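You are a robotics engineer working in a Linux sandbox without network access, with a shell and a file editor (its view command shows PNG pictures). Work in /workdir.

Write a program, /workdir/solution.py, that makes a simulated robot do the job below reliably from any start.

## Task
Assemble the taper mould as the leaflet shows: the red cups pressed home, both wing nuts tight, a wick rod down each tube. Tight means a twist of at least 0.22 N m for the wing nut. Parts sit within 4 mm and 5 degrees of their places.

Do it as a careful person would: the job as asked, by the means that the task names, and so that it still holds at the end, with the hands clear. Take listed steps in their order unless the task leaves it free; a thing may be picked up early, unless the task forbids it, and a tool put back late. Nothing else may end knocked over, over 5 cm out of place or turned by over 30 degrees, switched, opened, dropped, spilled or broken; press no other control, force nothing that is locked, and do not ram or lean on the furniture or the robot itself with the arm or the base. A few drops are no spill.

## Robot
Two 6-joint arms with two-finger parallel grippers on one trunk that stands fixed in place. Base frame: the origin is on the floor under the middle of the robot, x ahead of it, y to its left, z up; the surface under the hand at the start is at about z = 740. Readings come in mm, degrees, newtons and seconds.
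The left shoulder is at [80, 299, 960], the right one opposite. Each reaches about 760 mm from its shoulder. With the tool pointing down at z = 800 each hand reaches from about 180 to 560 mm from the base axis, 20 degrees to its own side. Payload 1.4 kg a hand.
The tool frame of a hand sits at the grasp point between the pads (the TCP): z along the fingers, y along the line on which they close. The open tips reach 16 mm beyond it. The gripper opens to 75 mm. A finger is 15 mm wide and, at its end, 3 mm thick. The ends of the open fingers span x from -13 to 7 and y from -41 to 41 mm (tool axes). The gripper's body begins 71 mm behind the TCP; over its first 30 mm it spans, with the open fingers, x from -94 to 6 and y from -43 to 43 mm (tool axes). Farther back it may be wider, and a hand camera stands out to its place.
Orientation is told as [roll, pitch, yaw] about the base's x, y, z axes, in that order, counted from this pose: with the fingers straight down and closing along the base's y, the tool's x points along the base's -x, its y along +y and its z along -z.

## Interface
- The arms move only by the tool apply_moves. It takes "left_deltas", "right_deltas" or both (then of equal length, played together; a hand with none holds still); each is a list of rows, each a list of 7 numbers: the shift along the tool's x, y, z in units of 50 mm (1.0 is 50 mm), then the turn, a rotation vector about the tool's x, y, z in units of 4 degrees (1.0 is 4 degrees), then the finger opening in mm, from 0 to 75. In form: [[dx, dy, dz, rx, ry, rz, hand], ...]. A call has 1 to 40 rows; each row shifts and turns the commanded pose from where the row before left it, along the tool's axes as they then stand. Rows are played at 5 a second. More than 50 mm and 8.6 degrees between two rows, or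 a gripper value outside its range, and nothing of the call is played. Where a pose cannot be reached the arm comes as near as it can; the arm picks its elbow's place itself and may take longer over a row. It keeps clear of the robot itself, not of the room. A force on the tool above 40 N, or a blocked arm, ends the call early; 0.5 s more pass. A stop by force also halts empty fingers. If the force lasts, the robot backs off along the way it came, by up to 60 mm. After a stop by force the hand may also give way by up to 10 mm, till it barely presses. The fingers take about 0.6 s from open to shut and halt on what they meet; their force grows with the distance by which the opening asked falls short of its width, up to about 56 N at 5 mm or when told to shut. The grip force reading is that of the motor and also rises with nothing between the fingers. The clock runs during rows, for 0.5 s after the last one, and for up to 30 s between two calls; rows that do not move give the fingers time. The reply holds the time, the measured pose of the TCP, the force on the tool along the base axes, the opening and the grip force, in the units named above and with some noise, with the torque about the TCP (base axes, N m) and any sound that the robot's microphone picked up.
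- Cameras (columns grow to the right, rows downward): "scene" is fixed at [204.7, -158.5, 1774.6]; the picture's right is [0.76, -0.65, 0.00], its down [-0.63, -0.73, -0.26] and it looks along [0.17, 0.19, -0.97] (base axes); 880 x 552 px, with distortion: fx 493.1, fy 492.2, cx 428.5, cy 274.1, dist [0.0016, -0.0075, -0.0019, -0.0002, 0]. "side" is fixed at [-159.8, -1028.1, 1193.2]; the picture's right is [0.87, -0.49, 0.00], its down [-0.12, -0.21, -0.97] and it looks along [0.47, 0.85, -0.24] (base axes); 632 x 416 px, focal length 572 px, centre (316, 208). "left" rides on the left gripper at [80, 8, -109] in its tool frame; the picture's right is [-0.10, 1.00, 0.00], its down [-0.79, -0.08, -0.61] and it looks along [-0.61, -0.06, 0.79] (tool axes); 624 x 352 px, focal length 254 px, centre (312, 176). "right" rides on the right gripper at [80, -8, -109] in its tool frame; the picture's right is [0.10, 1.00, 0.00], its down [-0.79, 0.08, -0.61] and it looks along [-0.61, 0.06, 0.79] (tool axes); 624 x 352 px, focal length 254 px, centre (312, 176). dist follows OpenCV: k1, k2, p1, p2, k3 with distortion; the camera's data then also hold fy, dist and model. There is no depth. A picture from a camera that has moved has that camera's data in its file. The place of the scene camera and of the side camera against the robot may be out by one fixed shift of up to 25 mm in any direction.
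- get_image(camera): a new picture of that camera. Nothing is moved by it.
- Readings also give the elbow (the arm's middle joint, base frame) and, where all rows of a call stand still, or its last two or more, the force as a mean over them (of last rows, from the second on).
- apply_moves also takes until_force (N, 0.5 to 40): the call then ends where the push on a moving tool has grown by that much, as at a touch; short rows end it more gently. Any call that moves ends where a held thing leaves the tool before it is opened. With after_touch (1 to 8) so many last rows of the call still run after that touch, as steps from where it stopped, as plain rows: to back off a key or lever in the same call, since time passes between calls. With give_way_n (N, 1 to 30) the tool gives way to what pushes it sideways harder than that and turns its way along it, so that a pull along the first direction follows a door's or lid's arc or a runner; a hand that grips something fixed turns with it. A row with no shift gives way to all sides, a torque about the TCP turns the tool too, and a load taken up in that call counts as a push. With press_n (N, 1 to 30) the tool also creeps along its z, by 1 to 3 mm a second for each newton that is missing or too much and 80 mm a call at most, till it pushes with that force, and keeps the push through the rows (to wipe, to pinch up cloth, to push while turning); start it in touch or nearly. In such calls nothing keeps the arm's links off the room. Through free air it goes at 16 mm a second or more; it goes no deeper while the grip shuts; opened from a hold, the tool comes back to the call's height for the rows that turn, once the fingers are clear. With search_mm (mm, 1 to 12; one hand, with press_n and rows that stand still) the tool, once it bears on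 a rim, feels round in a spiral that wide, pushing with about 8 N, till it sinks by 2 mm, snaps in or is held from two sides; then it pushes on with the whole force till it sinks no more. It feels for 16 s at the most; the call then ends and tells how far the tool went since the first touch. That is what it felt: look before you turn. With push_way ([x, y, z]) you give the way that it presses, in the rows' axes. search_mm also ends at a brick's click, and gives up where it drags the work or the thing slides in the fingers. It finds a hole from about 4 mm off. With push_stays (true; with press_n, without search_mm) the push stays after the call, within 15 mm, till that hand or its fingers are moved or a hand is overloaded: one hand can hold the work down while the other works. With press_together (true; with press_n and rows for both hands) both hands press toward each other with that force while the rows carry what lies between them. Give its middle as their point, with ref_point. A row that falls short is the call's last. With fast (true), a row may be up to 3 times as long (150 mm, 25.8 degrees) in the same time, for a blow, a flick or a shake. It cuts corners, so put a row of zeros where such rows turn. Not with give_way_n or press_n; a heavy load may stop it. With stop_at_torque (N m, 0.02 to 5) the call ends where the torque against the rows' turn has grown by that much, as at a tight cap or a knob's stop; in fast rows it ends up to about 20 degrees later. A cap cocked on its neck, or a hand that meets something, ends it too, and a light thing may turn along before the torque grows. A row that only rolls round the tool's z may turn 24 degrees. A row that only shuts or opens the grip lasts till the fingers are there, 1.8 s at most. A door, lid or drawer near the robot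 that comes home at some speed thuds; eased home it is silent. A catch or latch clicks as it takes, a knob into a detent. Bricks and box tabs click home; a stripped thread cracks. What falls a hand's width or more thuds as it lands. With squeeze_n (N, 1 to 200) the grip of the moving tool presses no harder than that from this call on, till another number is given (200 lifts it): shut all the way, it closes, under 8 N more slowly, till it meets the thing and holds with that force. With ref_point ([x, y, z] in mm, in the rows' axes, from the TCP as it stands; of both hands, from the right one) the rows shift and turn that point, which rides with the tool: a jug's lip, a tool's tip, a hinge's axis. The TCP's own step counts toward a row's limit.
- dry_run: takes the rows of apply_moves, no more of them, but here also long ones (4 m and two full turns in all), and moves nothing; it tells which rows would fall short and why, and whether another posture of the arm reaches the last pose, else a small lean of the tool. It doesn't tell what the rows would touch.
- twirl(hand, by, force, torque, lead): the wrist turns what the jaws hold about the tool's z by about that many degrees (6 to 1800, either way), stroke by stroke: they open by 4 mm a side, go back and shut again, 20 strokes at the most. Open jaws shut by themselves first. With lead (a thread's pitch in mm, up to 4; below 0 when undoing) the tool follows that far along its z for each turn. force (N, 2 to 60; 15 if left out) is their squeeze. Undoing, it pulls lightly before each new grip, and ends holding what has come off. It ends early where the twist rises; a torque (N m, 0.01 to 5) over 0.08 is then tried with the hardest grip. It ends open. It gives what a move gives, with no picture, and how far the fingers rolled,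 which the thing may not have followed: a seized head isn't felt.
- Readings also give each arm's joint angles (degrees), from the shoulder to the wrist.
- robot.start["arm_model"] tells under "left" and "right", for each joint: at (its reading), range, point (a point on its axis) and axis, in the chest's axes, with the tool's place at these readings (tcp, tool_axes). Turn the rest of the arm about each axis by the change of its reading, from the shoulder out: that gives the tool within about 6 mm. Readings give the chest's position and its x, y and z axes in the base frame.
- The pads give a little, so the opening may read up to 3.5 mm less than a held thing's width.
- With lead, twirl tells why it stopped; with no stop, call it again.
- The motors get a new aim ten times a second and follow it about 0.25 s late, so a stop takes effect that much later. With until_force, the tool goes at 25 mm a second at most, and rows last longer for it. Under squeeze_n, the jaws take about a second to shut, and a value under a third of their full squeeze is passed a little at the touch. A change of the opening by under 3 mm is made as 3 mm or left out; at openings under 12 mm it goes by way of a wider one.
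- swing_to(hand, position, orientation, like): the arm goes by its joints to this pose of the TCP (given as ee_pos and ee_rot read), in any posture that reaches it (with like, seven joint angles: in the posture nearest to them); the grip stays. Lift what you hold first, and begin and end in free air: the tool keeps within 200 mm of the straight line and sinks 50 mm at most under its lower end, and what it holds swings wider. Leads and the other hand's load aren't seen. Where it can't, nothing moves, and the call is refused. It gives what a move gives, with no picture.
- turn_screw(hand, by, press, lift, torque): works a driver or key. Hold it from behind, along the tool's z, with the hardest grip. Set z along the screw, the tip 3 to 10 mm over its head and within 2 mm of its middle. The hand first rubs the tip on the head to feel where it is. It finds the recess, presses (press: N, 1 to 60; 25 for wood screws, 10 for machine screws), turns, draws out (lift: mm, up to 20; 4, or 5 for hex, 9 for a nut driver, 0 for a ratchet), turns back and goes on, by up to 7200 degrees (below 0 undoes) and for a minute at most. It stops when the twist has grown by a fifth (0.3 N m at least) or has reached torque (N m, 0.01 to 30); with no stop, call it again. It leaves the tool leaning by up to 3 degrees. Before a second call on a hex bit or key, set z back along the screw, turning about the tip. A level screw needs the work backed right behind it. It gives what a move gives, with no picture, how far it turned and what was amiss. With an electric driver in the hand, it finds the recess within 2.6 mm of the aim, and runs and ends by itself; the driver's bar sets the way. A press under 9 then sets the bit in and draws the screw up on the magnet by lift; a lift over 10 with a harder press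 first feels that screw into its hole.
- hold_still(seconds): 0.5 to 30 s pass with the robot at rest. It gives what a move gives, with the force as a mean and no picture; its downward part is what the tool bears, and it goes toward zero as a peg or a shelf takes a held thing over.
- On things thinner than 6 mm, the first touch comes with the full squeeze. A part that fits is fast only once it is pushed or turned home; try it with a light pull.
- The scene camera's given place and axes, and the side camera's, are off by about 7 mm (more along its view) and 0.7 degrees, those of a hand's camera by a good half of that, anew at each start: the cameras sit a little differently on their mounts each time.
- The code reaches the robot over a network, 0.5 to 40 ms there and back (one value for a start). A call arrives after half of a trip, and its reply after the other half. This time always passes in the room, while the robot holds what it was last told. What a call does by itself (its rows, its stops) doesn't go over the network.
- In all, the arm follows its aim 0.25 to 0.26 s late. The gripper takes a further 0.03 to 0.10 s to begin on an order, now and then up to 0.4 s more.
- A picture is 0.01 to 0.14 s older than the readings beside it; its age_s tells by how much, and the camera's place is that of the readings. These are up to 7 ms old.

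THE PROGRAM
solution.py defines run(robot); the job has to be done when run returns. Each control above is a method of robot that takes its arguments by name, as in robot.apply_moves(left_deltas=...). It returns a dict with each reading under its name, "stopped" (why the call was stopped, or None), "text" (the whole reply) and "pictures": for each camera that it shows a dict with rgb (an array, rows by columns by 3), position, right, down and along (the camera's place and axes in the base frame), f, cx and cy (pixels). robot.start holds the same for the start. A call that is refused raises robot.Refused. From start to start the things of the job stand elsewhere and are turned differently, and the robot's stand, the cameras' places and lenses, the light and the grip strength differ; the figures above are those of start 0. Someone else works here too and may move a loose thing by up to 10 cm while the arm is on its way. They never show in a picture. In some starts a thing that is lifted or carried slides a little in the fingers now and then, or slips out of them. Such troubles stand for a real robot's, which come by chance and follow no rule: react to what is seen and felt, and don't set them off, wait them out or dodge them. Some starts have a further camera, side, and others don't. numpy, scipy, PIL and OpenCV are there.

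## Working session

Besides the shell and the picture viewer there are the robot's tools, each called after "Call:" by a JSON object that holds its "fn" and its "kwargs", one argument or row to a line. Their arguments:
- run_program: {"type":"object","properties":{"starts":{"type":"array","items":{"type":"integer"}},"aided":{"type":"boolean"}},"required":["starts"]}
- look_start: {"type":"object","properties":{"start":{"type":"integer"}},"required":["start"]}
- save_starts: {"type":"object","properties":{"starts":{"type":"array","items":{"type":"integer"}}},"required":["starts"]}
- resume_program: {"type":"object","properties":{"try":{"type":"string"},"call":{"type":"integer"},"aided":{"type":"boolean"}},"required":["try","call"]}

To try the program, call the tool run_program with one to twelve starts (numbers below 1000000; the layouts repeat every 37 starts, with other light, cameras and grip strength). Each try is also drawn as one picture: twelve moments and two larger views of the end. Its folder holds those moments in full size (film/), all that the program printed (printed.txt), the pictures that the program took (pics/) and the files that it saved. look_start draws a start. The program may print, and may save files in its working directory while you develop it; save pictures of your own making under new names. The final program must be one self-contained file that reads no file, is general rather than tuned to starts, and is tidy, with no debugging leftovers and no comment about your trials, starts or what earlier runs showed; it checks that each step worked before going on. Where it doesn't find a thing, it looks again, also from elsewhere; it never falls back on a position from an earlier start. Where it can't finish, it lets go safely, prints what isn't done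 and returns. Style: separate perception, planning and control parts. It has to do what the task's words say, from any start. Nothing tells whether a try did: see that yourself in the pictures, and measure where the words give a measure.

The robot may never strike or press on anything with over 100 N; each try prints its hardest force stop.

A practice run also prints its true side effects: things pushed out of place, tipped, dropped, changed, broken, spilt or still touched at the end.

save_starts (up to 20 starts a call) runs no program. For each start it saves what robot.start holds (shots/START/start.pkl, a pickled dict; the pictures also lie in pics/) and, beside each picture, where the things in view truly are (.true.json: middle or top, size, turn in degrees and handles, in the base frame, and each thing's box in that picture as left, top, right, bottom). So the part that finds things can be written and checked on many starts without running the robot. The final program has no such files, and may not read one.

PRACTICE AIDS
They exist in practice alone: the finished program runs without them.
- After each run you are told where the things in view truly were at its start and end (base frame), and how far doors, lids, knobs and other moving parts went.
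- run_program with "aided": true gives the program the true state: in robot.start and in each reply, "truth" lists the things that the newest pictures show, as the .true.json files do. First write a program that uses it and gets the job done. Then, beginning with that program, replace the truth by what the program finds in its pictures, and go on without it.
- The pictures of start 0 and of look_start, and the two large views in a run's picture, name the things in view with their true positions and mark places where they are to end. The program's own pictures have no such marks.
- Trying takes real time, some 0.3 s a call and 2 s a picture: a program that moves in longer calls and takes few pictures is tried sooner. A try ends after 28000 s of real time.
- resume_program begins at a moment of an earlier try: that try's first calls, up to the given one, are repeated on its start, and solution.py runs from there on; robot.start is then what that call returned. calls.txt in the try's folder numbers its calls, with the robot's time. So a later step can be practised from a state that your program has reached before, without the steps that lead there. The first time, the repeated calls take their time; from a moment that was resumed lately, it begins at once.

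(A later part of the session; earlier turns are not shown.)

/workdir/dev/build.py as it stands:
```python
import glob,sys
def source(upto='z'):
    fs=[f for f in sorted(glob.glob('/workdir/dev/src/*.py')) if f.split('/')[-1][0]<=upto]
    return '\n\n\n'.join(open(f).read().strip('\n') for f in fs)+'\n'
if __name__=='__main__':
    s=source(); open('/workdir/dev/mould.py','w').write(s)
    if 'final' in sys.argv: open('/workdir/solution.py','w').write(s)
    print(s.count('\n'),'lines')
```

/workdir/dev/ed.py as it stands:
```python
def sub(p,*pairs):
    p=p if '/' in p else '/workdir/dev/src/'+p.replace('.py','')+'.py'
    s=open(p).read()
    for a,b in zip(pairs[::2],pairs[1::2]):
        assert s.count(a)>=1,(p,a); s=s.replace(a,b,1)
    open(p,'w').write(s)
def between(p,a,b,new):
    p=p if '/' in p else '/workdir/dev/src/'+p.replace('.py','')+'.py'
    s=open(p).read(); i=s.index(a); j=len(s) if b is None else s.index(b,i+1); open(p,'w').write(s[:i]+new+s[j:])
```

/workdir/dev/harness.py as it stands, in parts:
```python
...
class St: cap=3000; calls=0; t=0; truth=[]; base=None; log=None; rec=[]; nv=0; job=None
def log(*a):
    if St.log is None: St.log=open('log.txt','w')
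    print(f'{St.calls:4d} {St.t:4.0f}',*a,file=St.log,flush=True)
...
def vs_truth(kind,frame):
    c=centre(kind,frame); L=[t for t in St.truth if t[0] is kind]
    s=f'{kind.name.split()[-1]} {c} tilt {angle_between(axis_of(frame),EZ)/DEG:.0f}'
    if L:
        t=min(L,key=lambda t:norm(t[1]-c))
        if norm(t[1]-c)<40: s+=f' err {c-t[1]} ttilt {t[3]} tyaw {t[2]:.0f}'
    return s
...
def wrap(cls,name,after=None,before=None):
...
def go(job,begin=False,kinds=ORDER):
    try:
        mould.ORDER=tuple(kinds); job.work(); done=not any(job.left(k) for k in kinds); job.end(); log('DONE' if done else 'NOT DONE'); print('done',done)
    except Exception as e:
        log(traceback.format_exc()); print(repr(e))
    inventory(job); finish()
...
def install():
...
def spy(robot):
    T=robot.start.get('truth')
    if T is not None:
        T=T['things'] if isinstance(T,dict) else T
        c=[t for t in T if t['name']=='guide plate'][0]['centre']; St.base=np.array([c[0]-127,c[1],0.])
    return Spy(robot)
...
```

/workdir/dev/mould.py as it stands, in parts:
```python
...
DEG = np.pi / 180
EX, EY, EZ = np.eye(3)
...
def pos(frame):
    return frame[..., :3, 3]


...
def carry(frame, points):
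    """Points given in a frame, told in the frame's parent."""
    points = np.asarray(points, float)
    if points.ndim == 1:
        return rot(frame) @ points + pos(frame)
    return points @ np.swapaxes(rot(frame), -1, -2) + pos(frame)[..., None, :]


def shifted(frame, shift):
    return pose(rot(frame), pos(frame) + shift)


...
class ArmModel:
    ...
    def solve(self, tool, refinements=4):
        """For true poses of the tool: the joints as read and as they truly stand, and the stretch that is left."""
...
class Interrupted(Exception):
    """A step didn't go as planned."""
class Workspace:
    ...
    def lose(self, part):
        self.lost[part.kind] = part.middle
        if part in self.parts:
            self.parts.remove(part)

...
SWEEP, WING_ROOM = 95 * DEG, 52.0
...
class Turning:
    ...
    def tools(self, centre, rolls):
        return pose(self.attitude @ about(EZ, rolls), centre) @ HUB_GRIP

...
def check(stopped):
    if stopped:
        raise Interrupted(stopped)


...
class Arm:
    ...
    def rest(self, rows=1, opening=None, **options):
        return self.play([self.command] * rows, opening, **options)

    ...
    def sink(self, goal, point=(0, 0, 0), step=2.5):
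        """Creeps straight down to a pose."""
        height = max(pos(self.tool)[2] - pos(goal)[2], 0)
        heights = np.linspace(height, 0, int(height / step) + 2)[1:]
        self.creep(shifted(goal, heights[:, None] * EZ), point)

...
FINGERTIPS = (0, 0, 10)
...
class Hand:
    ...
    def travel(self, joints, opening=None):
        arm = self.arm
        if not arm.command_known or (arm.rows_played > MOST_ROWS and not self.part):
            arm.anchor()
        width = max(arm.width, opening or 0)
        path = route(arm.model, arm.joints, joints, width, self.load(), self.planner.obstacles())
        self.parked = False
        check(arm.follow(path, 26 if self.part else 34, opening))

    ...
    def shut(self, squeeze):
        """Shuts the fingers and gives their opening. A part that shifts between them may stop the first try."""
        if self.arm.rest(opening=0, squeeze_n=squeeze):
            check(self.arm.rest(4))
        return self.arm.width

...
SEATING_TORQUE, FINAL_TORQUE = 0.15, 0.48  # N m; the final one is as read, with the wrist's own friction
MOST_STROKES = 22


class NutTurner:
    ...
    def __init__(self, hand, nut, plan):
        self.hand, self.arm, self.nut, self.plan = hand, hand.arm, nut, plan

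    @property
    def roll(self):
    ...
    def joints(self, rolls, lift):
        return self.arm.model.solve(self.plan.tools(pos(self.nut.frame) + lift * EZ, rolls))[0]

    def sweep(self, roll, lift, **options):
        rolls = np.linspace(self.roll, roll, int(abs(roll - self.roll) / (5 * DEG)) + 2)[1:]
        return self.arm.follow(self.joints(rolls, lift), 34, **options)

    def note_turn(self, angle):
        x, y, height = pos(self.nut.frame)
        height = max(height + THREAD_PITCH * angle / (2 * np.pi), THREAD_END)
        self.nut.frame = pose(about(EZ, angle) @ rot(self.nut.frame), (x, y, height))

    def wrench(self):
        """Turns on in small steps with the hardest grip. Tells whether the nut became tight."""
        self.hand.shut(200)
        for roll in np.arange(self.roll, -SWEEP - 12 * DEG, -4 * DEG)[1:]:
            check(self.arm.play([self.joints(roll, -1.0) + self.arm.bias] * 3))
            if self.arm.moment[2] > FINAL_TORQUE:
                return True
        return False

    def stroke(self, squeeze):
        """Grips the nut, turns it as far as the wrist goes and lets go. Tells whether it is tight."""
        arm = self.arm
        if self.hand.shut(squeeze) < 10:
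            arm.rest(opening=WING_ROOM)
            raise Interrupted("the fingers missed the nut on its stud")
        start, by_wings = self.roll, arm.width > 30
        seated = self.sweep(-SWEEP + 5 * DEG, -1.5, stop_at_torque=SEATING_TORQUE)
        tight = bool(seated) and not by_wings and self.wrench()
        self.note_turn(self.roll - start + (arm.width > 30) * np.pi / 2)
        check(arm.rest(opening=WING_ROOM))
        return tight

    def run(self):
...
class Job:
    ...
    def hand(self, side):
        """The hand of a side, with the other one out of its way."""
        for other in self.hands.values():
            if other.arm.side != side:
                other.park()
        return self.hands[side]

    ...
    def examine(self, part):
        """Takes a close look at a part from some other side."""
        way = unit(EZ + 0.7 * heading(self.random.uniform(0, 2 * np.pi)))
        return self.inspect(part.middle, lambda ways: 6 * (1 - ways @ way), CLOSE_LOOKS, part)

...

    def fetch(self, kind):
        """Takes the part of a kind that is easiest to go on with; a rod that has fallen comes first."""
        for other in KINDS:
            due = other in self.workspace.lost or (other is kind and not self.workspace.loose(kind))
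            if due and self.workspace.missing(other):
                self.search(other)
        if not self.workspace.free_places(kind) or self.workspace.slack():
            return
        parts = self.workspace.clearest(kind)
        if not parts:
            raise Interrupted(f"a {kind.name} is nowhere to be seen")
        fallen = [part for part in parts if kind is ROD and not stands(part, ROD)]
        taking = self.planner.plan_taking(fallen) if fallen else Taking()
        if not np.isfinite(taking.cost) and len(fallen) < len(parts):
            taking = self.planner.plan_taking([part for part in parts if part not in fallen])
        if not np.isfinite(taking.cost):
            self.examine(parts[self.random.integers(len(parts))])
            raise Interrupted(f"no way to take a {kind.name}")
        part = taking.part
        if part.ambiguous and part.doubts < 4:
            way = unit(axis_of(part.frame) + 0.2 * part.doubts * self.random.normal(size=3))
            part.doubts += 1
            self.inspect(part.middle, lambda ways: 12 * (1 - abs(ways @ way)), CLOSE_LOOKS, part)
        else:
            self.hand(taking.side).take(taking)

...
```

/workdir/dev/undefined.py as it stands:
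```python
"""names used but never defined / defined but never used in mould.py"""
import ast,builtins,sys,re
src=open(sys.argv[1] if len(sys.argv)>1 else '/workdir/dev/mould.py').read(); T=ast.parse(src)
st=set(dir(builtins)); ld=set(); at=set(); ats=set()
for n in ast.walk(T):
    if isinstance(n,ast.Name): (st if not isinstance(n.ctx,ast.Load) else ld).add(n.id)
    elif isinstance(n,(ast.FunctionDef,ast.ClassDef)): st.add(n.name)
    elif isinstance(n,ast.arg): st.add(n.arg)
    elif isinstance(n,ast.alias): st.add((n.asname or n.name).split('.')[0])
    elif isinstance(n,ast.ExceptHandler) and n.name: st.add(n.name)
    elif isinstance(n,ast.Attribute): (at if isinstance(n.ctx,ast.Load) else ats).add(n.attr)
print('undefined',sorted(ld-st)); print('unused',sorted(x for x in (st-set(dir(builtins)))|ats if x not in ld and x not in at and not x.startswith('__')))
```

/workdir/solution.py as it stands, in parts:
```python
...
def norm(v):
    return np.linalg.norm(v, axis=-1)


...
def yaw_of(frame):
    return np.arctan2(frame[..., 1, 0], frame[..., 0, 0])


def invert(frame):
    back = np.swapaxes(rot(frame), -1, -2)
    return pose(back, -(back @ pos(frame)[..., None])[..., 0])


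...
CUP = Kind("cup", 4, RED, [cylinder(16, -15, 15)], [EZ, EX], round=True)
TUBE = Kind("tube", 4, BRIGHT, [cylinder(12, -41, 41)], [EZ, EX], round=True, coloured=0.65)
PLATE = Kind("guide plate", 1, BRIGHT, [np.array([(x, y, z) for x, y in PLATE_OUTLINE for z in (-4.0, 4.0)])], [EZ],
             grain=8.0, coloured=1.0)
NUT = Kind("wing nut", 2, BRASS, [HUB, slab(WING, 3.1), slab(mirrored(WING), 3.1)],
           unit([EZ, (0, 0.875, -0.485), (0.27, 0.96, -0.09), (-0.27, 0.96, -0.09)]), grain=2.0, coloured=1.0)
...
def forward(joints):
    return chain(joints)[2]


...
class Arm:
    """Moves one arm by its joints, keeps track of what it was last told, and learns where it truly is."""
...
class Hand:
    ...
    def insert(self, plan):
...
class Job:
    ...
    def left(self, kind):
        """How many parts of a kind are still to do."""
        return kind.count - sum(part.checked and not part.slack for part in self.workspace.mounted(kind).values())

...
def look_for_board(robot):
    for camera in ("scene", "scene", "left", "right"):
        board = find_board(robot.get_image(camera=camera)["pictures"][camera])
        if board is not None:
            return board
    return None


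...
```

```bash
cd /workdir/dev; python3 - <<'EOF'
from ed import *
sub('o_nuts',
"""MOST_STROKES = 22
""","""MOST_STROKES = 22
MOST_TRIM = 5.0
""",
"""        self.hand, self.arm, self.nut, self.plan = hand, hand.arm, nut, plan
""","""        self.hand, self.arm, self.nut, self.plan = hand, hand.arm, nut, plan
        self.trim = 0.0  # how much higher than the nut the hand has to aim
""",
"""        return self.arm.model.solve(self.plan.tools(pos(self.nut.frame) + lift * EZ, rolls))[0]
""","""        return self.arm.model.solve(self.plan.tools(pos(self.nut.frame) + (lift + self.trim) * EZ, rolls))[0]
""",
"""    def wrench(self):
""","""    def trim_height(self):
        \"\"\"Learns how far off the hub's height the fingers come to rest, and lowers them if they would slip off it.\"\"\"
        tool = self.plan.tools(pos(self.nut.frame), self.roll)
        excess = (carry(self.arm.tool, FINGERTIPS) - carry(tool, FINGERTIPS))[2]
        self.trim = np.clip(self.trim - 0.5 * (excess - 0.5), -MOST_TRIM, MOST_TRIM)
        if excess > 2.5:
            self.arm.sink(shifted(tool, (self.trim - 1) * EZ), FINGERTIPS)

    def wrench(self):
""",
"""        arm = self.arm
        if self.hand.shut(squeeze) < 10:
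""","""        arm = self.arm
        self.trim_height()
        if self.hand.shut(squeeze) < 10:
""",
"""        seated = self.sweep(-SWEEP + 5 * DEG, -1.5, stop_at_torque=SEATING_TORQUE)
        tight = bool(seated) and not by_wings and self.wrench()
        self.note_turn(self.roll - start + (arm.width > 30) * np.pi / 2)
        check(arm.rest(opening=WING_ROOM))
        return tight
""","""        stopped = self.sweep(-SWEEP + 5 * DEG, -1.5, stop_at_torque=SEATING_TORQUE)
        slipped = arm.width < 10
        tight = bool(stopped) and not (slipped or by_wings) and self.wrench()
        self.note_turn(self.roll - start + (arm.width > 30) * np.pi / 2)
        check(arm.rest(opening=WING_ROOM))
        if slipped:
            raise Interrupted("the fingers slipped off the nut on its stud")
        return tight
""")
sub('p_job',
"""            self.examine(parts[self.random.integers(len(parts))])
            raise Interrupted(f"no way to take a {kind.name}")
""","""            self.doubt(parts[self.random.integers(len(parts))])
            raise Interrupted(f"no way to take a {kind.name}")
""",
"""    def fetch(self, kind):
""","""    def doubt(self, part):
        \"\"\"Looks again at a part that can't be taken as it seems to lie. In the end it is sought anew.\"\"\"
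        self.examine(part)
        part.doubts += 1
        if part.doubts > 2:
            self.workspace.lose(part)

    def fetch(self, kind):
""")
EOF
cat src/d_edges.py | sed -n 100,240p; grep -n "left the tool" -A3 ../runs/037_start160/log.txt | grep -E "left the|wrench " | cut -c1-150;  grep -n "left the tool" -A1 ../runs/035_start154/log.txt | grep -E "wrench " | cut -c1-150
```

```text
def path_edges(points, contrast, spacing, trim=0.0):
    """Samples along a polyline, but for a stretch at each corner."""
    edges = [np.zeros((0, 3, 3))]
    for a, b in zip(points[:-1], points[1:]):
        length, way = norm(b - a) - 2 * trim, unit(b - a)
        count = max(1, int(length / spacing))
        places = a + (trim + (np.arange(count) + 0.5) / count * length)[:, None] * way
        edges.append(np.stack(np.broadcast_arrays(places, way, contrast), 1))
    return np.concatenate(edges)


def circle_edges(centre, radius, contrast, count=24):
    angles = np.arange(count) * 2 * np.pi / count
    return np.stack(np.broadcast_arrays(centre + radius * heading(angles), heading(angles + np.pi / 2), contrast), 1)


def moved_edges(frame, edges):
    return np.stack([carry(frame, edges[:, 0]), edges[:, 1] @ rot(frame).T, edges[:, 2]], 1)


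def silhouette_edges(view, pieces, contrast, spacing=2.5):
    """Samples along the outline that a set of convex pieces has in a view."""
    outlines, edges = [], []
    for piece in pieces:
        pixels = view.project(piece).astype(np.float32)
        order = cv2.convexHull(pixels, clockwise=True, returnPoints=False)[:, 0]
        ring, flat = piece[np.r_[order, order[0]]], pixels[np.r_[order, order[0]]]
        run = np.r_[0, np.cumsum(norm(np.diff(flat, axis=0)))]
        stations = np.linspace(0, run[-1], int(np.clip(run[-1] / spacing, 8, 120)), endpoint=False)
        side = np.minimum(np.searchsorted(run, stations, "right") - 1, len(order) - 1)
        share = ((stations - run[side]) / (run[side + 1] - run[side] + 1e-9))[:, None]
        way = ring[side + 1] - ring[side]
        edges.append(np.stack(np.broadcast_arrays(ring[side] + share * way, unit(way), contrast), 1))
        outlines.append(flat)
    for i, own in enumerate(edges):
        pixels = view.project(own[:, 0])
        for flat in outlines[:i] + outlines[i + 1:]:
            way = unit(np.diff(flat, axis=0))
            offset = pixels[:, None] - flat[:-1]
            outside = (offset[..., 1] * way[:, 0] - offset[..., 0] * way[:, 1]).max(1) > 0.7
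            own, pixels = own[outside], pixels[outside]
        edges[i] = own
    return np.concatenate(edges)


def search_edges(view, edges, reach):
    """Looks for each edge within some pixels; gives the pixels found, the normals, and the steps' heights."""
    pixels = view.project(edges[:, 0])
    along = unit(view.project(edges[:, 0] + 0.1 * edges[:, 1]) - pixels)
    normals = np.stack([-along[:, 1], along[:, 0]], 1)
    offsets = np.arange(-reach - 3, reach + 3.01, 0.5)
    lines = pixels[:, None] + offsets[:, None] * normals[:, None]
    strips = [cv2.remap(view.rgb, (lines + k * along[:, None]).astype(np.float32), None, cv2.INTER_LINEAR,
                        borderMode=cv2.BORDER_REPLICATE) for k in (-1, 0, 1)]
    profile = np.mean(strips, 0, dtype=np.float32)
    cue = np.einsum("nsc,nc->ns", np.log(profile + 12), edges[:, 2])
    steps = cue[:, 9:-3] - cue[:, 3:-9]
    best = np.argmax(np.minimum(steps, 1.2) * (1 - 0.5 * (offsets[6:-6] / reach) ** 2), 1)
    rows, near = np.arange(len(edges)), np.arange(-4, 5)
    light = profile[rows[:, None], best[:, None] + 6 + near] ** 2.2
    inside, outside = light[:, 0], light[:, -1]
    own_share = (outside * inside).sum(1) / ((inside * inside).sum(1) + 1e-6)
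    by_colour = abs(edges[:, 2].sum(1)) < 1e-6
    change = outside - inside * np.where(by_colour, own_share, 1)[:, None]
    slope = np.einsum("nkc,nc->nk", light[:, 2:] - light[:, :-2], change)
    slope = np.maximum(slope - 0.4 * slope.max(1, keepdims=True), 0) + 1e-9
    found = pixels + (offsets[best + 6] + 0.5 * (slope @ near[1:-1]) / slope.sum(1))[:, None] * normals
    return found, normals, steps[rows, best] * view.shows_pixels(found)


@dataclass
class Fit:
    """A pose found from edges: how well they fix it, and how many of those in sight were found there."""

    frame: np.ndarray
    information: np.ndarray
    found: int = 0
    sought: int = 0
    surprise: float = 0.0

    @property
    def share(self):
        return self.found / max(self.sought, 1)


def fit_pose(views, outline, start, doubt, reaches, guess=None):
    """Moves a frame till the edges that outline(view, frame) gives lie on those in the pictures.

    The frame is believed to be near start, with the covariance doubt.
    """
    fit, prior = Fit(start if guess is None else guess, np.zeros((6, 6))), np.linalg.inv(doubt)
    for reach in reaches:
        matches, fit.sought = [], 0
        for view in views:
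            edges = outline(view, fit.frame)
            edges = edges[view.shows(edges[:, 0])]
            fit.sought += len(edges)
            if len(edges):
                pixels, normals, steps = search_edges(view, edges, reach)
                seen = steps > 0.15
                matches.append((view, carry(invert(fit.frame), edges[seen, 0]), pixels[seen], normals[seen]))
        if not matches:
            fit.found = 0
            break
        tolerance = max(0.6, reach / 4)
        for _ in range(3):
            errors, slopes = map(np.concatenate, zip(*(edge_equations(fit.frame, *match) for match in matches)))
            weighted = slopes.T / (1 + (errors / tolerance) ** 2) ** 2 / tolerance ** 2
            fit.information, fit.found = weighted @ slopes, int((abs(errors) < 1).sum())
            pull = weighted @ errors + prior @ difference(start, fit.frame)
            fit.frame = nudged(fit.frame, np.linalg.solve(fit.information + prior, pull))
    step = difference(fit.frame, start)
    fit.surprise = step @ prior @ step
    return fit


def edge_equations(frame, view, local_points, pixels, normals):
    points = carry(frame, local_points)
    seen = (points - pos(view.camera)) @ rot(view.camera)
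    depth, across = np.maximum(seen[:, 2:], 1), normals * view.focal
    slopes = np.c_[across / depth, -(across * seen[:, :2]).sum(1, keepdims=True) / depth ** 2] @ rot(view.camera).T
    return ((pixels - view.project(points)) * normals).sum(1), np.c_[slopes, np.cross(points - pos(frame), slopes)]


def fit_camera(views, outline, start, doubt, reaches, guess=None):
    """Finds the camera's pose from the edges of fixed things, which outline(view) gives."""
    for view in views:
        view.camera = start
    guess = None if guess is None else start @ invert(guess) @ start
    edges = {view: outline(view) for view in views}
    fit = fit_pose(views, lambda view, frame: moved_edges(frame @ invert(start), edges[view]), start, doubt, reaches,
                   guess)
    fit.frame = start @ invert(fit.frame) @ start
    return fit


def spread(shift, angle, frame=np.eye(4)):
    """A pose's covariance from its deviations in mm and degrees along a frame's axes."""
    axes = np.kron(np.eye(2), rot(frame))
    return axes @ np.diag(np.r_[np.ones(3) * shift, np.ones(3) * angle * DEG] ** 2) @ axes.T
132: 144  302    !! stopped in row 7 (left hand): the held thing left the tool; the commanded pose is now the measured one
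133: 144  302 INTERR Trying again: stopped in row 7 (left hand): the held thing left the tool; the commanded pose is now the measured one.
365: 405  830    !! stopped in row 23 (right hand): the held thing left the tool; the commanded pose is now the measured one
366: 405  830 INTERR Trying again: stopped in row 23 (right hand): the held thing left the tool; the commanded pose is now the measured one.
506: 607 1389    !! stopped in row 29 (left hand): the held thing left the tool; the commanded pose is now the measured one
507- 607 1389   wrench tcp [ -2.8 138.1 885.9] sl 18 F [ 0.  -0.2  1. ] M [ 0  0 -4] w 0.0 g 39
510: 616 1412    !! stopped in row 26 (left hand): the held thing left the tool; the commanded pose is now the measured one
511- 616 1412   wrench tcp [  0.7 136.5 886.4] sl 19 F [-0.1 -0.1  0.6] M [2 4 4] w 0.0 g 22
514: 625 1434    !! stopped in row 23 (left hand): the held thing left the tool; the commanded pose is now the measured one
515- 625 1434   wrench tcp [ -2.9 137.8 886. ] sl 21 F [ 0.5 -0.5  0.5] M [1 1 4] w 0.0 g 39
526: 671 1590    !! stopped in row 27 (left hand): the held thing left the tool; the commanded pose is now the measured one
527- 671 1590   wrench tcp [ -0.6 136.2 880.8] sl 20 F [-0.7  0.4  1.8] M [0 9 5] w 7.6 g 26
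432- 520 1155   wrench tcp [ -4.  136.7 887.6] sl 20 F [ 3.4 -0.6  1.2] M [ 1  4 -3] w 0.6 g 0
436- 531 1177   wrench tcp [ -6.8 134.  887. ] sl 24 F [ 0.4 -0.1 -0.3] M [1 2 0] w 0.0 g 45
440- 553 1212   wrench tcp [ -1.4 132.2 888.6] sl 24 F [ 0.9 -0.1  1.4] M [-4  9 -1] w 3.1 g 27
452- 582 1288   wrench tcp [ -4.3 138.7 885.6] sl 18 F [ 0.4 -0.4  0.7] M [-1  0 -1] w 0.0 g 43
```

```bash
cd /workdir/dev; cat > drop.py <<'EOF'
import sys
sys.path.insert(0,'/workdir/dev')
from harness import *
install()
St.cap=2500
class D: left={PLATE:3}; togo=None; job=None; rng=None
wrap(Hand,'take',None,lambda h,p:arm_drop(h,p))
def arm_drop(h,p):
    k=p.part.kind; D.togo=None
    if D.left.get(k,0)>0 and p.part.place is None: D.togo=D.rng.uniform(12,230 if D.left[k]==1 else 130)
plain=Arm.play
def play(arm,commands,opening=None,**o):
    h=D.job.hands[arm.side]
    if D.togo is not None and h.part and len(commands)>3 and sys._getframe(1).f_code.co_name=='follow':
        commands=np.array(commands); P=pos(forward(np.r_[arm.command[None],commands])); run=np.cumsum(norm(np.diff(P,axis=0)))
        if run[-1]>D.togo:
            k=int(np.searchsorted(run,D.togo)); D.togo=None; D.left[h.part.kind]-=1
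            if k: plain(arm,commands[:k],opening,**o)
            log('DROP',vs_truth(h.part.kind,arm.tool@invert(h.grip)))
            w=arm.width; plain(arm,np.r_[commands[k:k+2],[commands[k:k+2][-1]]*3],w+12); plain(arm,[arm.command]*5,0)
            return 'dropped on purpose'
        D.togo-=run[-1]
    return plain(arm,commands,opening,**o)
Arm.play=play
wrap(Workspace,'refit_plate',lambda W,r,p,v:log(' refit',vs_truth(PLATE,p.frame),f'yaw {yaw_of(p.frame)/DEG:.0f} share {p.clarity:.2f} cpu{St.cpu:.1f}'))
wrap(NutTurner,'trim_height',lambda t,r:log(f'  trim {t.trim:.1f}'))
def run(robot):
    robot=spy(robot); D.rng=np.random.default_rng(int(abs(robot.start['left_ee_pos'][0])*10))
    D.job=Job(robot,look_for_board(robot))
    go(D.job,True,kinds=(CUP,TUBE,PLATE,NUT))
EOF
python3 build.py; python3 undefined.py; awk 'length>120' src/*.py; cp ../solution.py solution_038.py; cp drop.py ../solution.py
```

```text
3014 lines
undefined []
unused ['_']
FACE_POINTS = {skew: [(x, -np.sign(skew) * 17, 0, (x / 50) ** 2) for x in (-104, -52, 0, 52, 104)] for skew in (90, -90)}
```

```bash
cd /workdir/dev; python3 - <<'EOF'
from ed import *
sub('i_plans',"""FACE_POINTS = {skew: [(x, -np.sign(skew) * 17, 0, (x / 50) ** 2) for x in (-104, -52, 0, 52, 104)] for skew in (90, -90)}""",
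"""FACE_POINTS = {side * 90: [(x, -side * 17, 0, (x / 50) ** 2) for x in range(-104, 105, 52)] for side in (1, -1)}""")
EOF
python3 build.py; awk 'length>120' src/*.py; cd /workdir; python3 -c "import solution" && echo ok; rm -f log.txt
```

```text
3014 lines
ok
```

Call:
{"fn": "run_program", "kwargs": {
  "starts": [154,160,155,168,183,159,169,163],
  "aided": true
}}

```text
start 154: the program ran to its end; ended at 1692 s after 703 calls; force stops 0; side effects: none; picture: runs/039_start154/film.png
truly, at the start (base frame, mm): mould tube middle [433.0, 252.0, 794.0], turned -153.0 degrees; wick rod middle [414.0, -439.0, 810.0], turned -90.0 degrees; mould tube middle [368.0, -34.0, 794.0], turned 147.0 degrees; wick rod middle [484.0, -440.0, 810.0], turned -90.0 degrees; mould tube middle [521.0, 205.0, 794.0], turned -105.0 degrees; wick rod middle [554.0, -440.0, 810.0], turned -90.0 degrees; mould tube middle [598.0, 209.0, 794.0], turned 17.0 degrees; wick rod middle [626.0, -440.0, 810.0], turned -90.0 degrees; guide plate middle [637.0, -120.0, 771.0], turned -90.0 degrees; tip cup middle [479.0, 149.0, 768.0], turned -45.0 degrees; tip cup middle [421.0, 26.0, 768.0], turned 15.0 degrees; tip cup middle [393.0, 173.0, 768.0], turned 28.0 degrees; tip cup middle [551.0, 142.0, 768.0], turned 61.0 degrees; wing nut middle [426.0, -389.0, 760.0], turned -112.0 degrees; wing nut middle [479.0, -396.0, 760.0], turned -13.0 degrees; mould base middle [510.0, -120.0, 812.0], turned -90.0 degrees
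truly, at the end (base frame, mm): mould tube middle [510.0, -94.0, 826.0], turned 132.0 degrees; wick rod middle [415.0, -439.0, 810.0], turned -90.0 degrees; mould tube middle [510.0, -146.0, 826.0], turned 133.0 degrees; wick rod middle [484.0, -440.0, 810.0], turned -90.0 degrees; mould tube middle [510.0, -42.0, 826.0], turned -134.0 degrees; wick rod middle [554.0, -440.0, 810.0], turned -90.0 degrees; mould tube middle [510.0, -198.0, 826.0], turned -14.0 degrees; wick rod middle [624.0, -441.0, 810.0], turned -90.0 degrees; guide plate middle [510.0, -120.0, 849.0], turned 90.0 degrees; tip cup middle [510.0, -146.0, 782.0], turned -99.0 degrees; tip cup middle [510.0, -198.0, 782.0], turned -63.0 degrees; tip cup middle [510.0, -94.0, 782.0], turned -15.0 degrees; tip cup middle [510.0, -42.0, 782.0], turned -62.0 degrees; wing nut middle [510.0, 12.0, 863.0], turned 42.0 degrees; wing nut middle [510.0, -252.0, 863.0], turned 68.0 degrees
done True

start 160: the program ran to its end; ended at 1817 s after 763 calls; force stops 0; side effects: none; picture: runs/039_start160/film.png
truly, at the start (base frame, mm): mould tube middle [450.0, 209.0, 794.0], turned 29.0 degrees; wick rod middle [414.0, -440.0, 810.0], turned -90.0 degrees; mould tube middle [676.0, 85.0, 794.0], turned -88.0 degrees; wick rod middle [484.0, -441.0, 810.0], turned -90.0 degrees; mould tube middle [547.0, 82.0, 794.0], turned 146.0 degrees; wick rod middle [554.0, -440.0, 810.0], turned -90.0 degrees; mould tube middle [365.0, 110.0, 794.0], turned 172.0 degrees; wick rod middle [626.0, -441.0, 810.0], turned -90.0 degrees; guide plate middle [637.0, -120.0, 771.0], turned -90.0 degrees; tip cup middle [376.0, 37.0, 768.0], turned 33.0 degrees; tip cup middle [533.0, 253.0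, 768.0], turned 106.0 degrees; tip cup middle [407.0, -81.0, 768.0], turned -79.0 degrees; tip cup middle [665.0, 245.0, 768.0], turned -39.0 degrees; wing nut middle [418.0, -341.0, 760.0], turned -56.0 degrees; wing nut middle [422.0, -500.0, 757.0], turned -40.0 degrees
truly, at the end (base frame, mm): mould tube middle [510.0, -198.0, 826.0], turned -1.0 degrees; wick rod middle [415.0, -439.0, 810.0], turned -90.0 degrees; mould tube middle [510.0, -146.0, 826.0], turned -89.0 degrees; wick rod middle [486.0, -440.0, 810.0], turned -90.0 degrees; mould tube middle [510.0, -42.0, 826.0], turned 131.0 degrees; wick rod middle [556.0, -440.0, 810.0], turned -90.0 degrees; mould tube middle [510.0, -94.0, 826.0], turned 142.0 degrees; wick rod middle [626.0, -441.0, 810.0], turned -90.0 degrees; guide plate middle [510.0, -120.0, 849.0], turned -90.0 degrees; tip cup middle [510.0, -146.0, 782.0], turned 71.0 degrees; tip cup middle [510.0, -94.0, 782.0], turned 69.0 degrees; tip cup middle [510.0, -198.0, 782.0], turned -78.0 degrees; tip cup middle [510.0, -42.0, 782.0], turned -29.0 degrees; wing nut middle [510.0, 12.0, 863.0], turned 37.0 degrees; wing nut middle [510.0, -252.0, 863.0], turned -94.0 degrees
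done True

start 155: the program ran to its end; ended at 1737 s after 707 calls; force stops 0; side effects: none; picture: runs/039_start155/film.png
truly, at the start (base frame, mm): mould tube middle [643.0, 371.0, 794.0], turned 28.0 degrees; wick rod middle [414.0, -239.0, 810.0], turned -90.0 degrees; mould tube middle [435.0, 222.0, 794.0], turned 167.0 degrees; wick rod middle [484.0, -240.0, 810.0], turned -90.0 degrees; mould tube middle [407.0, 271.0, 794.0], turned -56.0 degrees; wick rod middle [554.0, -240.0, 810.0], turned -90.0 degrees; mould tube middle [491.0, 337.0, 794.0], turned -167.0 degrees; wick rod middle [626.0, -240.0, 810.0], turned -90.0 degrees; guide plate middle [637.0, 80.0, 771.0], turned -90.0 degrees; tip cup middle [649.0, 496.0, 756.0], turned 2.0 degrees; tip cup middle [369.0, 346.0, 768.0], turned -88.0 degrees; tip cup middle [364.0, 107.0, 768.0], turned 69.0 degrees; tip cup middle [372.0, 173.0, 768.0], turned 151.0 degrees; wing nut middle [421.0, -181.0, 760.0], turned 65.0 degrees; wing nut middle [480.0, -171.0, 760.0], turned -153.0 degrees; mould base middle [510.0, 80.0, 812.0], turned -90.0 degrees
truly, at the end (base frame, mm): mould tube middle [510.0, 2.0, 826.0], turned 26.0 degrees; wick rod middle [415.0, -239.0, 810.0], turned -90.0 degrees; mould tube middle [510.0, 158.0, 826.0], turned 171.0 degrees; wick rod middle [486.0, -241.0, 810.0], turned -90.0 degrees; mould tube middle [510.0, 54.0, 826.0], turned -86.0 degrees; wick rod middle [554.0, -240.0, 810.0], turned -90.0 degrees; mould tube middle [510.0, 106.0, 826.0], turned 164.0 degrees; wick rod middle [626.0, -240.0, 810.0], turned -90.0 degrees; guide plate middle [511.0, 80.0, 849.0], turned -90.0 degrees; tip cup middle [510.0, 2.0, 782.0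], turned -34.0 degrees; tip cup middle [510.0, 158.0, 782.0], turned -171.0 degrees; tip cup middle [510.0, 106.0, 782.0], turned 7.0 degrees; tip cup middle [510.0, 54.0, 782.0], turned 52.0 degrees; wing nut middle [510.0, -52.0, 863.0], turned 102.0 degrees; wing nut middle [510.0, 212.0, 863.0], turned 54.0 degrees
done True

start 168: the program ran to its end; ended at 2386 s after 853 calls; force stops 0; side effects: none; picture: runs/039_start168/film.png
truly, at the start (base frame, mm): mould tube middle [431.0, 58.0, 794.0], turned -71.0 degrees; wick rod middle [414.0, -390.0, 810.0], turned -90.0 degrees; mould tube middle [421.0, 214.0, 794.0], turned 81.0 degrees; wick rod middle [484.0, -391.0, 810.0], turned -90.0 degrees; mould tube middle [395.0, 364.0, 752.0], turned -176.0 degrees; wick rod middle [554.0, -390.0, 810.0], turned -90.0 degrees; mould tube middle [401.0, 109.0, 794.0], turned 56.0 degrees; wick rod middle [626.0, -391.0, 810.0], turned -90.0 degrees; guide plate middle [637.0, -70.0, 771.0], turned -90.0 degrees; tip cup middle [391.0, -90.0, 768.0], turned 177.0 degrees; tip cup middle [553.0, 300.0, 768.0], turned -168.0 degrees; tip cup middle [367.0, 196.0, 768.0], turned 80.0 degrees; tip cup middle [705.0, 173.0, 756.0], turned -94.0 degrees; wing nut middle [604.0, -456.0, 757.0], turned -48.0 degrees; wing nut middle [493.0, -275.0, 760.0], turned -56.0 degrees; mould base middle [510.0, -70.0, 812.0], turned -90.0 degrees
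truly, at the end (base frame, mm): mould tube middle [510.0, -148.0, 826.0], turned -100.0 degrees; wick rod middle [414.0, -389.0, 810.0], turned -90.0 degrees; mould tube middle [510.0, 8.0, 826.0], turned 66.0 degrees; wick rod middle [484.0, -391.0, 810.0], turned -90.0 degrees; mould tube middle [510.0, -96.0, 826.0], turned -8.0 degrees; wick rod middle [556.0, -390.0, 810.0], turned -90.0 degrees; mould tube middle [510.0, -44.0, 826.0], turned 42.0 degrees; wick rod middle [624.0, -390.0, 810.0], turned -90.0 degrees; guide plate middle [575.0, -75.0, 757.0], turned -89.0 degrees; tip cup middle [510.0, -148.0, 782.0], turned -157.0 degrees; tip cup middle [510.0, -44.0, 782.0], turned 160.0 degrees; tip cup middle [510.0, -96.0, 782.0], turned 39.0 degrees; tip cup middle [510.0, 8.0, 782.0], turned -176.0 degrees; wing nut middle [604.0, -455.0, 757.0], turned -49.0 degrees; wing nut middle [493.0, -275.0, 760.0], turned -56.0 degrees
done False

start 183: the program ran to its end; ended at 1749 s after 729 calls; force stops 0; side effects: none; picture: runs/039_start183/film.png
truly, at the start (base frame, mm): mould tube middle [529.0, 267.0, 794.0], turned -77.0 degrees; wick rod middle [364.0, -340.0, 810.0], turned -90.0 degrees; mould tube middle [428.0, 237.0, 794.0], turned 47.0 degrees; wick rod middle [434.0, -341.0, 810.0], turned -90.0 degrees; mould tube middle [358.0, 337.0, 794.0], turned -175.0 degrees; wick rod middle [504.0, -340.0, 810.0], turned -90.0 degrees; mould tube middle [582.0, 358.0, 794.0], turned 92.0 degrees; wick rod middle [576.0, -340.0, 810.0], turned -90.0 degrees; guide plate middle [587.0, -20.0, 771.0], turned -90.0 degrees; tip cup middle [352.0, -123.0, 768.0], turned -5.0 degrees; tip cup middle [286.0, 239.0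, 756.0], turned 88.0 degrees; tip cup middle [410.0, 355.0, 768.0], turned 169.0 degrees; tip cup middle [311.0, 134.0, 768.0], turned 175.0 degrees; wing nut middle [453.0, -269.0, 760.0], turned 76.0 degrees; wing nut middle [359.0, -391.0, 760.0], turned -8.0 degrees; mould base middle [460.0, -20.0, 812.0], turned -90.0 degrees
truly, at the end (base frame, mm): mould tube middle [460.0, 6.0, 826.0], turned -107.0 degrees; wick rod middle [365.0, -339.0, 810.0], turned -90.0 degrees; mould tube middle [461.0, -46.0, 826.0], turned -14.0 degrees; wick rod middle [436.0, -340.0, 810.0], turned -90.0 degrees; mould tube middle [460.0, 58.0, 826.0], turned 137.0 degrees; wick rod middle [506.0, -341.0, 810.0], turned -109.0 degrees; mould tube middle [460.0, -98.0, 826.0], turned 31.0 degrees; wick rod middle [574.0, -340.0, 810.0], turned -90.0 degrees; guide plate middle [460.0, -20.0, 849.0], turned 90.0 degrees; tip cup middle [460.0, -98.0, 782.0], turned -24.0 degrees; tip cup middle [460.0, -46.0, 782.0], turned -146.0 degrees; tip cup middle [460.0, 58.0, 782.0], turned 107.0 degrees; tip cup middle [460.0, 6.0, 782.0], turned 71.0 degrees; wing nut middle [460.0, 112.0, 863.0], turned -141.0 degrees; wing nut middle [460.0, -152.0, 863.0], turned -127.0 degrees
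done True

start 159: the program ran to its end; ended at 2500 s after 964 calls; force stops 0; side effects: none; picture: runs/039_start159/film.png
truly, at the start (base frame, mm): mould tube middle [339.0, 403.0, 752.0], turned 5.0 degrees; wick rod middle [314.0, -340.0, 810.0], turned -90.0 degrees; mould tube middle [512.0, 340.0, 794.0], turned -84.0 degrees; wick rod middle [384.0, -341.0, 810.0], turned -90.0 degrees; mould tube middle [239.0, 410.0, 752.0], turned 2.0 degrees; wick rod middle [454.0, -340.0, 810.0], turned -90.0 degrees; mould tube middle [576.0, 256.0, 794.0], turned 147.0 degrees; wick rod middle [526.0, -340.0, 810.0], turned -90.0 degrees; guide plate middle [537.0, -20.0, 771.0], turned -90.0 degrees; tip cup middle [424.0, 289.0, 768.0], turned 147.0 degrees; tip cup middle [267.0, 116.0, 768.0], turned 45.0 degrees; tip cup middle [292.0, 214.0, 768.0], turned 93.0 degrees; tip cup middle [307.0, -15.0, 768.0], turned -31.0 degrees; wing nut middle [291.0, -399.0, 757.0], turned -75.0 degrees; wing nut middle [421.0, -209.0, 760.0], turned 57.0 degrees; mould base middle [410.0, -20.0, 812.0], turned -90.0 degrees
truly, at the end (base frame, mm): mould tube middle [410.0, -98.0, 826.0], turned -41.0 degrees; wick rod middle [315.0, -339.0, 810.0], turned -90.0 degrees; mould tube middle [410.0, 58.0, 826.0], turned -113.0 degrees; wick rod middle [384.0, -340.0, 810.0], turned -90.0 degrees; mould tube middle [410.0, 6.0, 826.0], turned -131.0 degrees; wick rod middle [456.0, -340.0, 810.0], turned -90.0 degrees; mould tube middle [410.0, -46.0, 826.0], turned 100.0 degrees; wick rod middle [526.0, -341.0, 810.0], turned -90.0 degrees; guide plate middle [410.0, -20.0, 849.0], turned -90.0 degrees; tip cup middle [410.0, 6.0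, 782.0], turned 121.0 degrees; tip cup middle [410.0, -46.0, 782.0], turned 17.0 degrees; tip cup middle [410.0, 58.0, 782.0], turned 97.0 degrees; tip cup middle [410.0, -98.0, 782.0], turned -58.0 degrees; wing nut middle [410.0, 112.0, 863.0], turned 36.0 degrees; wing nut middle [410.0, -152.0, 863.0], turned -83.0 degrees; mould base middle [410.0, -20.0, 812.0], turned -90.0 degrees
RuntimeError('time cap')

start 169: the program ran to its end; ended at 1884 s after 786 calls; force stops 0; side effects: none; picture: runs/039_start169/film.png
truly, at the start (base frame, mm): mould tube middle [307.0, 32.0, 794.0], turned -77.0 degrees; wick rod middle [314.0, -289.0, 810.0], turned -90.0 degrees; mould tube middle [302.0, 103.0, 794.0], turned 42.0 degrees; wick rod middle [384.0, -290.0, 810.0], turned -90.0 degrees; mould tube middle [350.0, 403.0, 794.0], turned 107.0 degrees; wick rod middle [454.0, -290.0, 810.0], turned -90.0 degrees; mould tube middle [471.0, 233.0, 794.0], turned 96.0 degrees; wick rod middle [526.0, -290.0, 810.0], turned -90.0 degrees; guide plate middle [537.0, 30.0, 771.0], turned -90.0 degrees; tip cup middle [310.0, 187.0, 768.0], turned 26.0 degrees; tip cup middle [472.0, 374.0, 768.0], turned 52.0 degrees; tip cup middle [568.0, 440.0, 756.0], turned 0.0 degrees; tip cup middle [571.0, 347.0, 768.0], turned 150.0 degrees; wing nut middle [306.0, -217.0, 760.0], turned 176.0 degrees; wing nut middle [364.0, -210.0, 760.0], turned 124.0 degrees; mould base middle [410.0, 30.0, 812.0], turned -90.0 degrees
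truly, at the end (base frame, mm): mould tube middle [410.0, 108.0, 826.0], turned -62.0 degrees; wick rod middle [315.0, -289.0, 810.0], turned -90.0 degrees; mould tube middle [410.0, 56.0, 826.0], turned 56.0 degrees; wick rod middle [384.0, -290.0, 810.0], turned -90.0 degrees; mould tube middle [410.0, 4.0, 826.0], turned 52.0 degrees; wick rod middle [455.0, -291.0, 810.0], turned -90.0 degrees; mould tube middle [410.0, -48.0, 826.0], turned 65.0 degrees; wick rod middle [524.0, -290.0, 810.0], turned -90.0 degrees; guide plate middle [410.0, 30.0, 849.0], turned -90.0 degrees; tip cup middle [410.0, 56.0, 782.0], turned -42.0 degrees; tip cup middle [410.0, 108.0, 782.0], turned 4.0 degrees; tip cup middle [410.0, -48.0, 782.0], turned -178.0 degrees; tip cup middle [410.0, 4.0, 782.0], turned -124.0 degrees; wing nut middle [410.0, -102.0, 863.0], turned 98.0 degrees; wing nut middle [410.0, 162.0, 863.0], turned -128.0 degrees
done True

start 163: the program ran to its end; ended at 1189 s after 525 calls; force stops 0; side effects: none; picture: runs/039_start163/film.png
truly, at the start (base frame, mm): mould tube middle [352.0, 411.0, 752.0], turned -176.0 degrees; wick rod middle [364.0, -340.0, 810.0], turned -90.0 degrees; mould tube middle [533.0, 407.0, 752.0], turned 180.0 degrees; wick rod middle [434.0, -341.0, 810.0], turned -90.0 degrees; mould tube middle [573.0, 183.0, 794.0], turned -2.0 degrees; wick rod middle [504.0, -340.0, 810.0], turned -90.0 degrees; mould tube middle [269.0, 198.0, 752.0], turned 88.0 degrees; wick rod middle [576.0, -340.0, 810.0], turned -90.0 degrees; guide plate middle [587.0, -20.0, 771.0], turned -90.0 degrees; tip cup middle [613.0, 347.0, 768.0], turned -107.0 degrees; tip cup middle [419.0, 337.0, 768.0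], turned 178.0 degrees; tip cup middle [380.0, 202.0, 768.0], turned 121.0 degrees; tip cup middle [372.0, 82.0, 768.0], turned 131.0 degrees; wing nut middle [356.0, -256.0, 760.0], turned 24.0 degrees; wing nut middle [417.0, -225.0, 760.0], turned 52.0 degrees; mould base middle [460.0, -20.0, 812.0], turned -90.0 degrees
truly, at the end (base frame, mm): mould tube middle [465.0, -97.0, 827.0], turned -1.0 degrees; wick rod middle [364.0, -340.0, 810.0], turned -90.0 degrees; mould tube middle [460.0, 6.0, 826.0], turned -75.0 degrees; wick rod middle [434.0, -341.0, 810.0], turned -90.0 degrees; mould tube middle [460.0, 58.0, 826.0], turned -33.0 degrees; wick rod middle [506.0, -341.0, 810.0], turned -90.0 degrees; mould tube middle [534.0, -35.0, 775.0], turned -113.0 degrees; wick rod middle [574.0, -341.0, 810.0], turned -90.0 degrees; guide plate middle [528.0, -18.0, 757.0], turned -89.0 degrees; tip cup middle [461.0, -48.0, 787.0], turned -165.0 degrees; tip cup middle [460.0, 6.0, 782.0], turned 77.0 degrees; tip cup middle [460.0, 58.0, 782.0], turned 28.0 degrees; tip cup middle [460.0, -98.0, 782.0], turned 39.0 degrees; wing nut middle [356.0, -256.0, 760.0], turned 24.0 degrees; wing nut middle [417.0, -225.0, 760.0], turned 52.0 degrees
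done False
```

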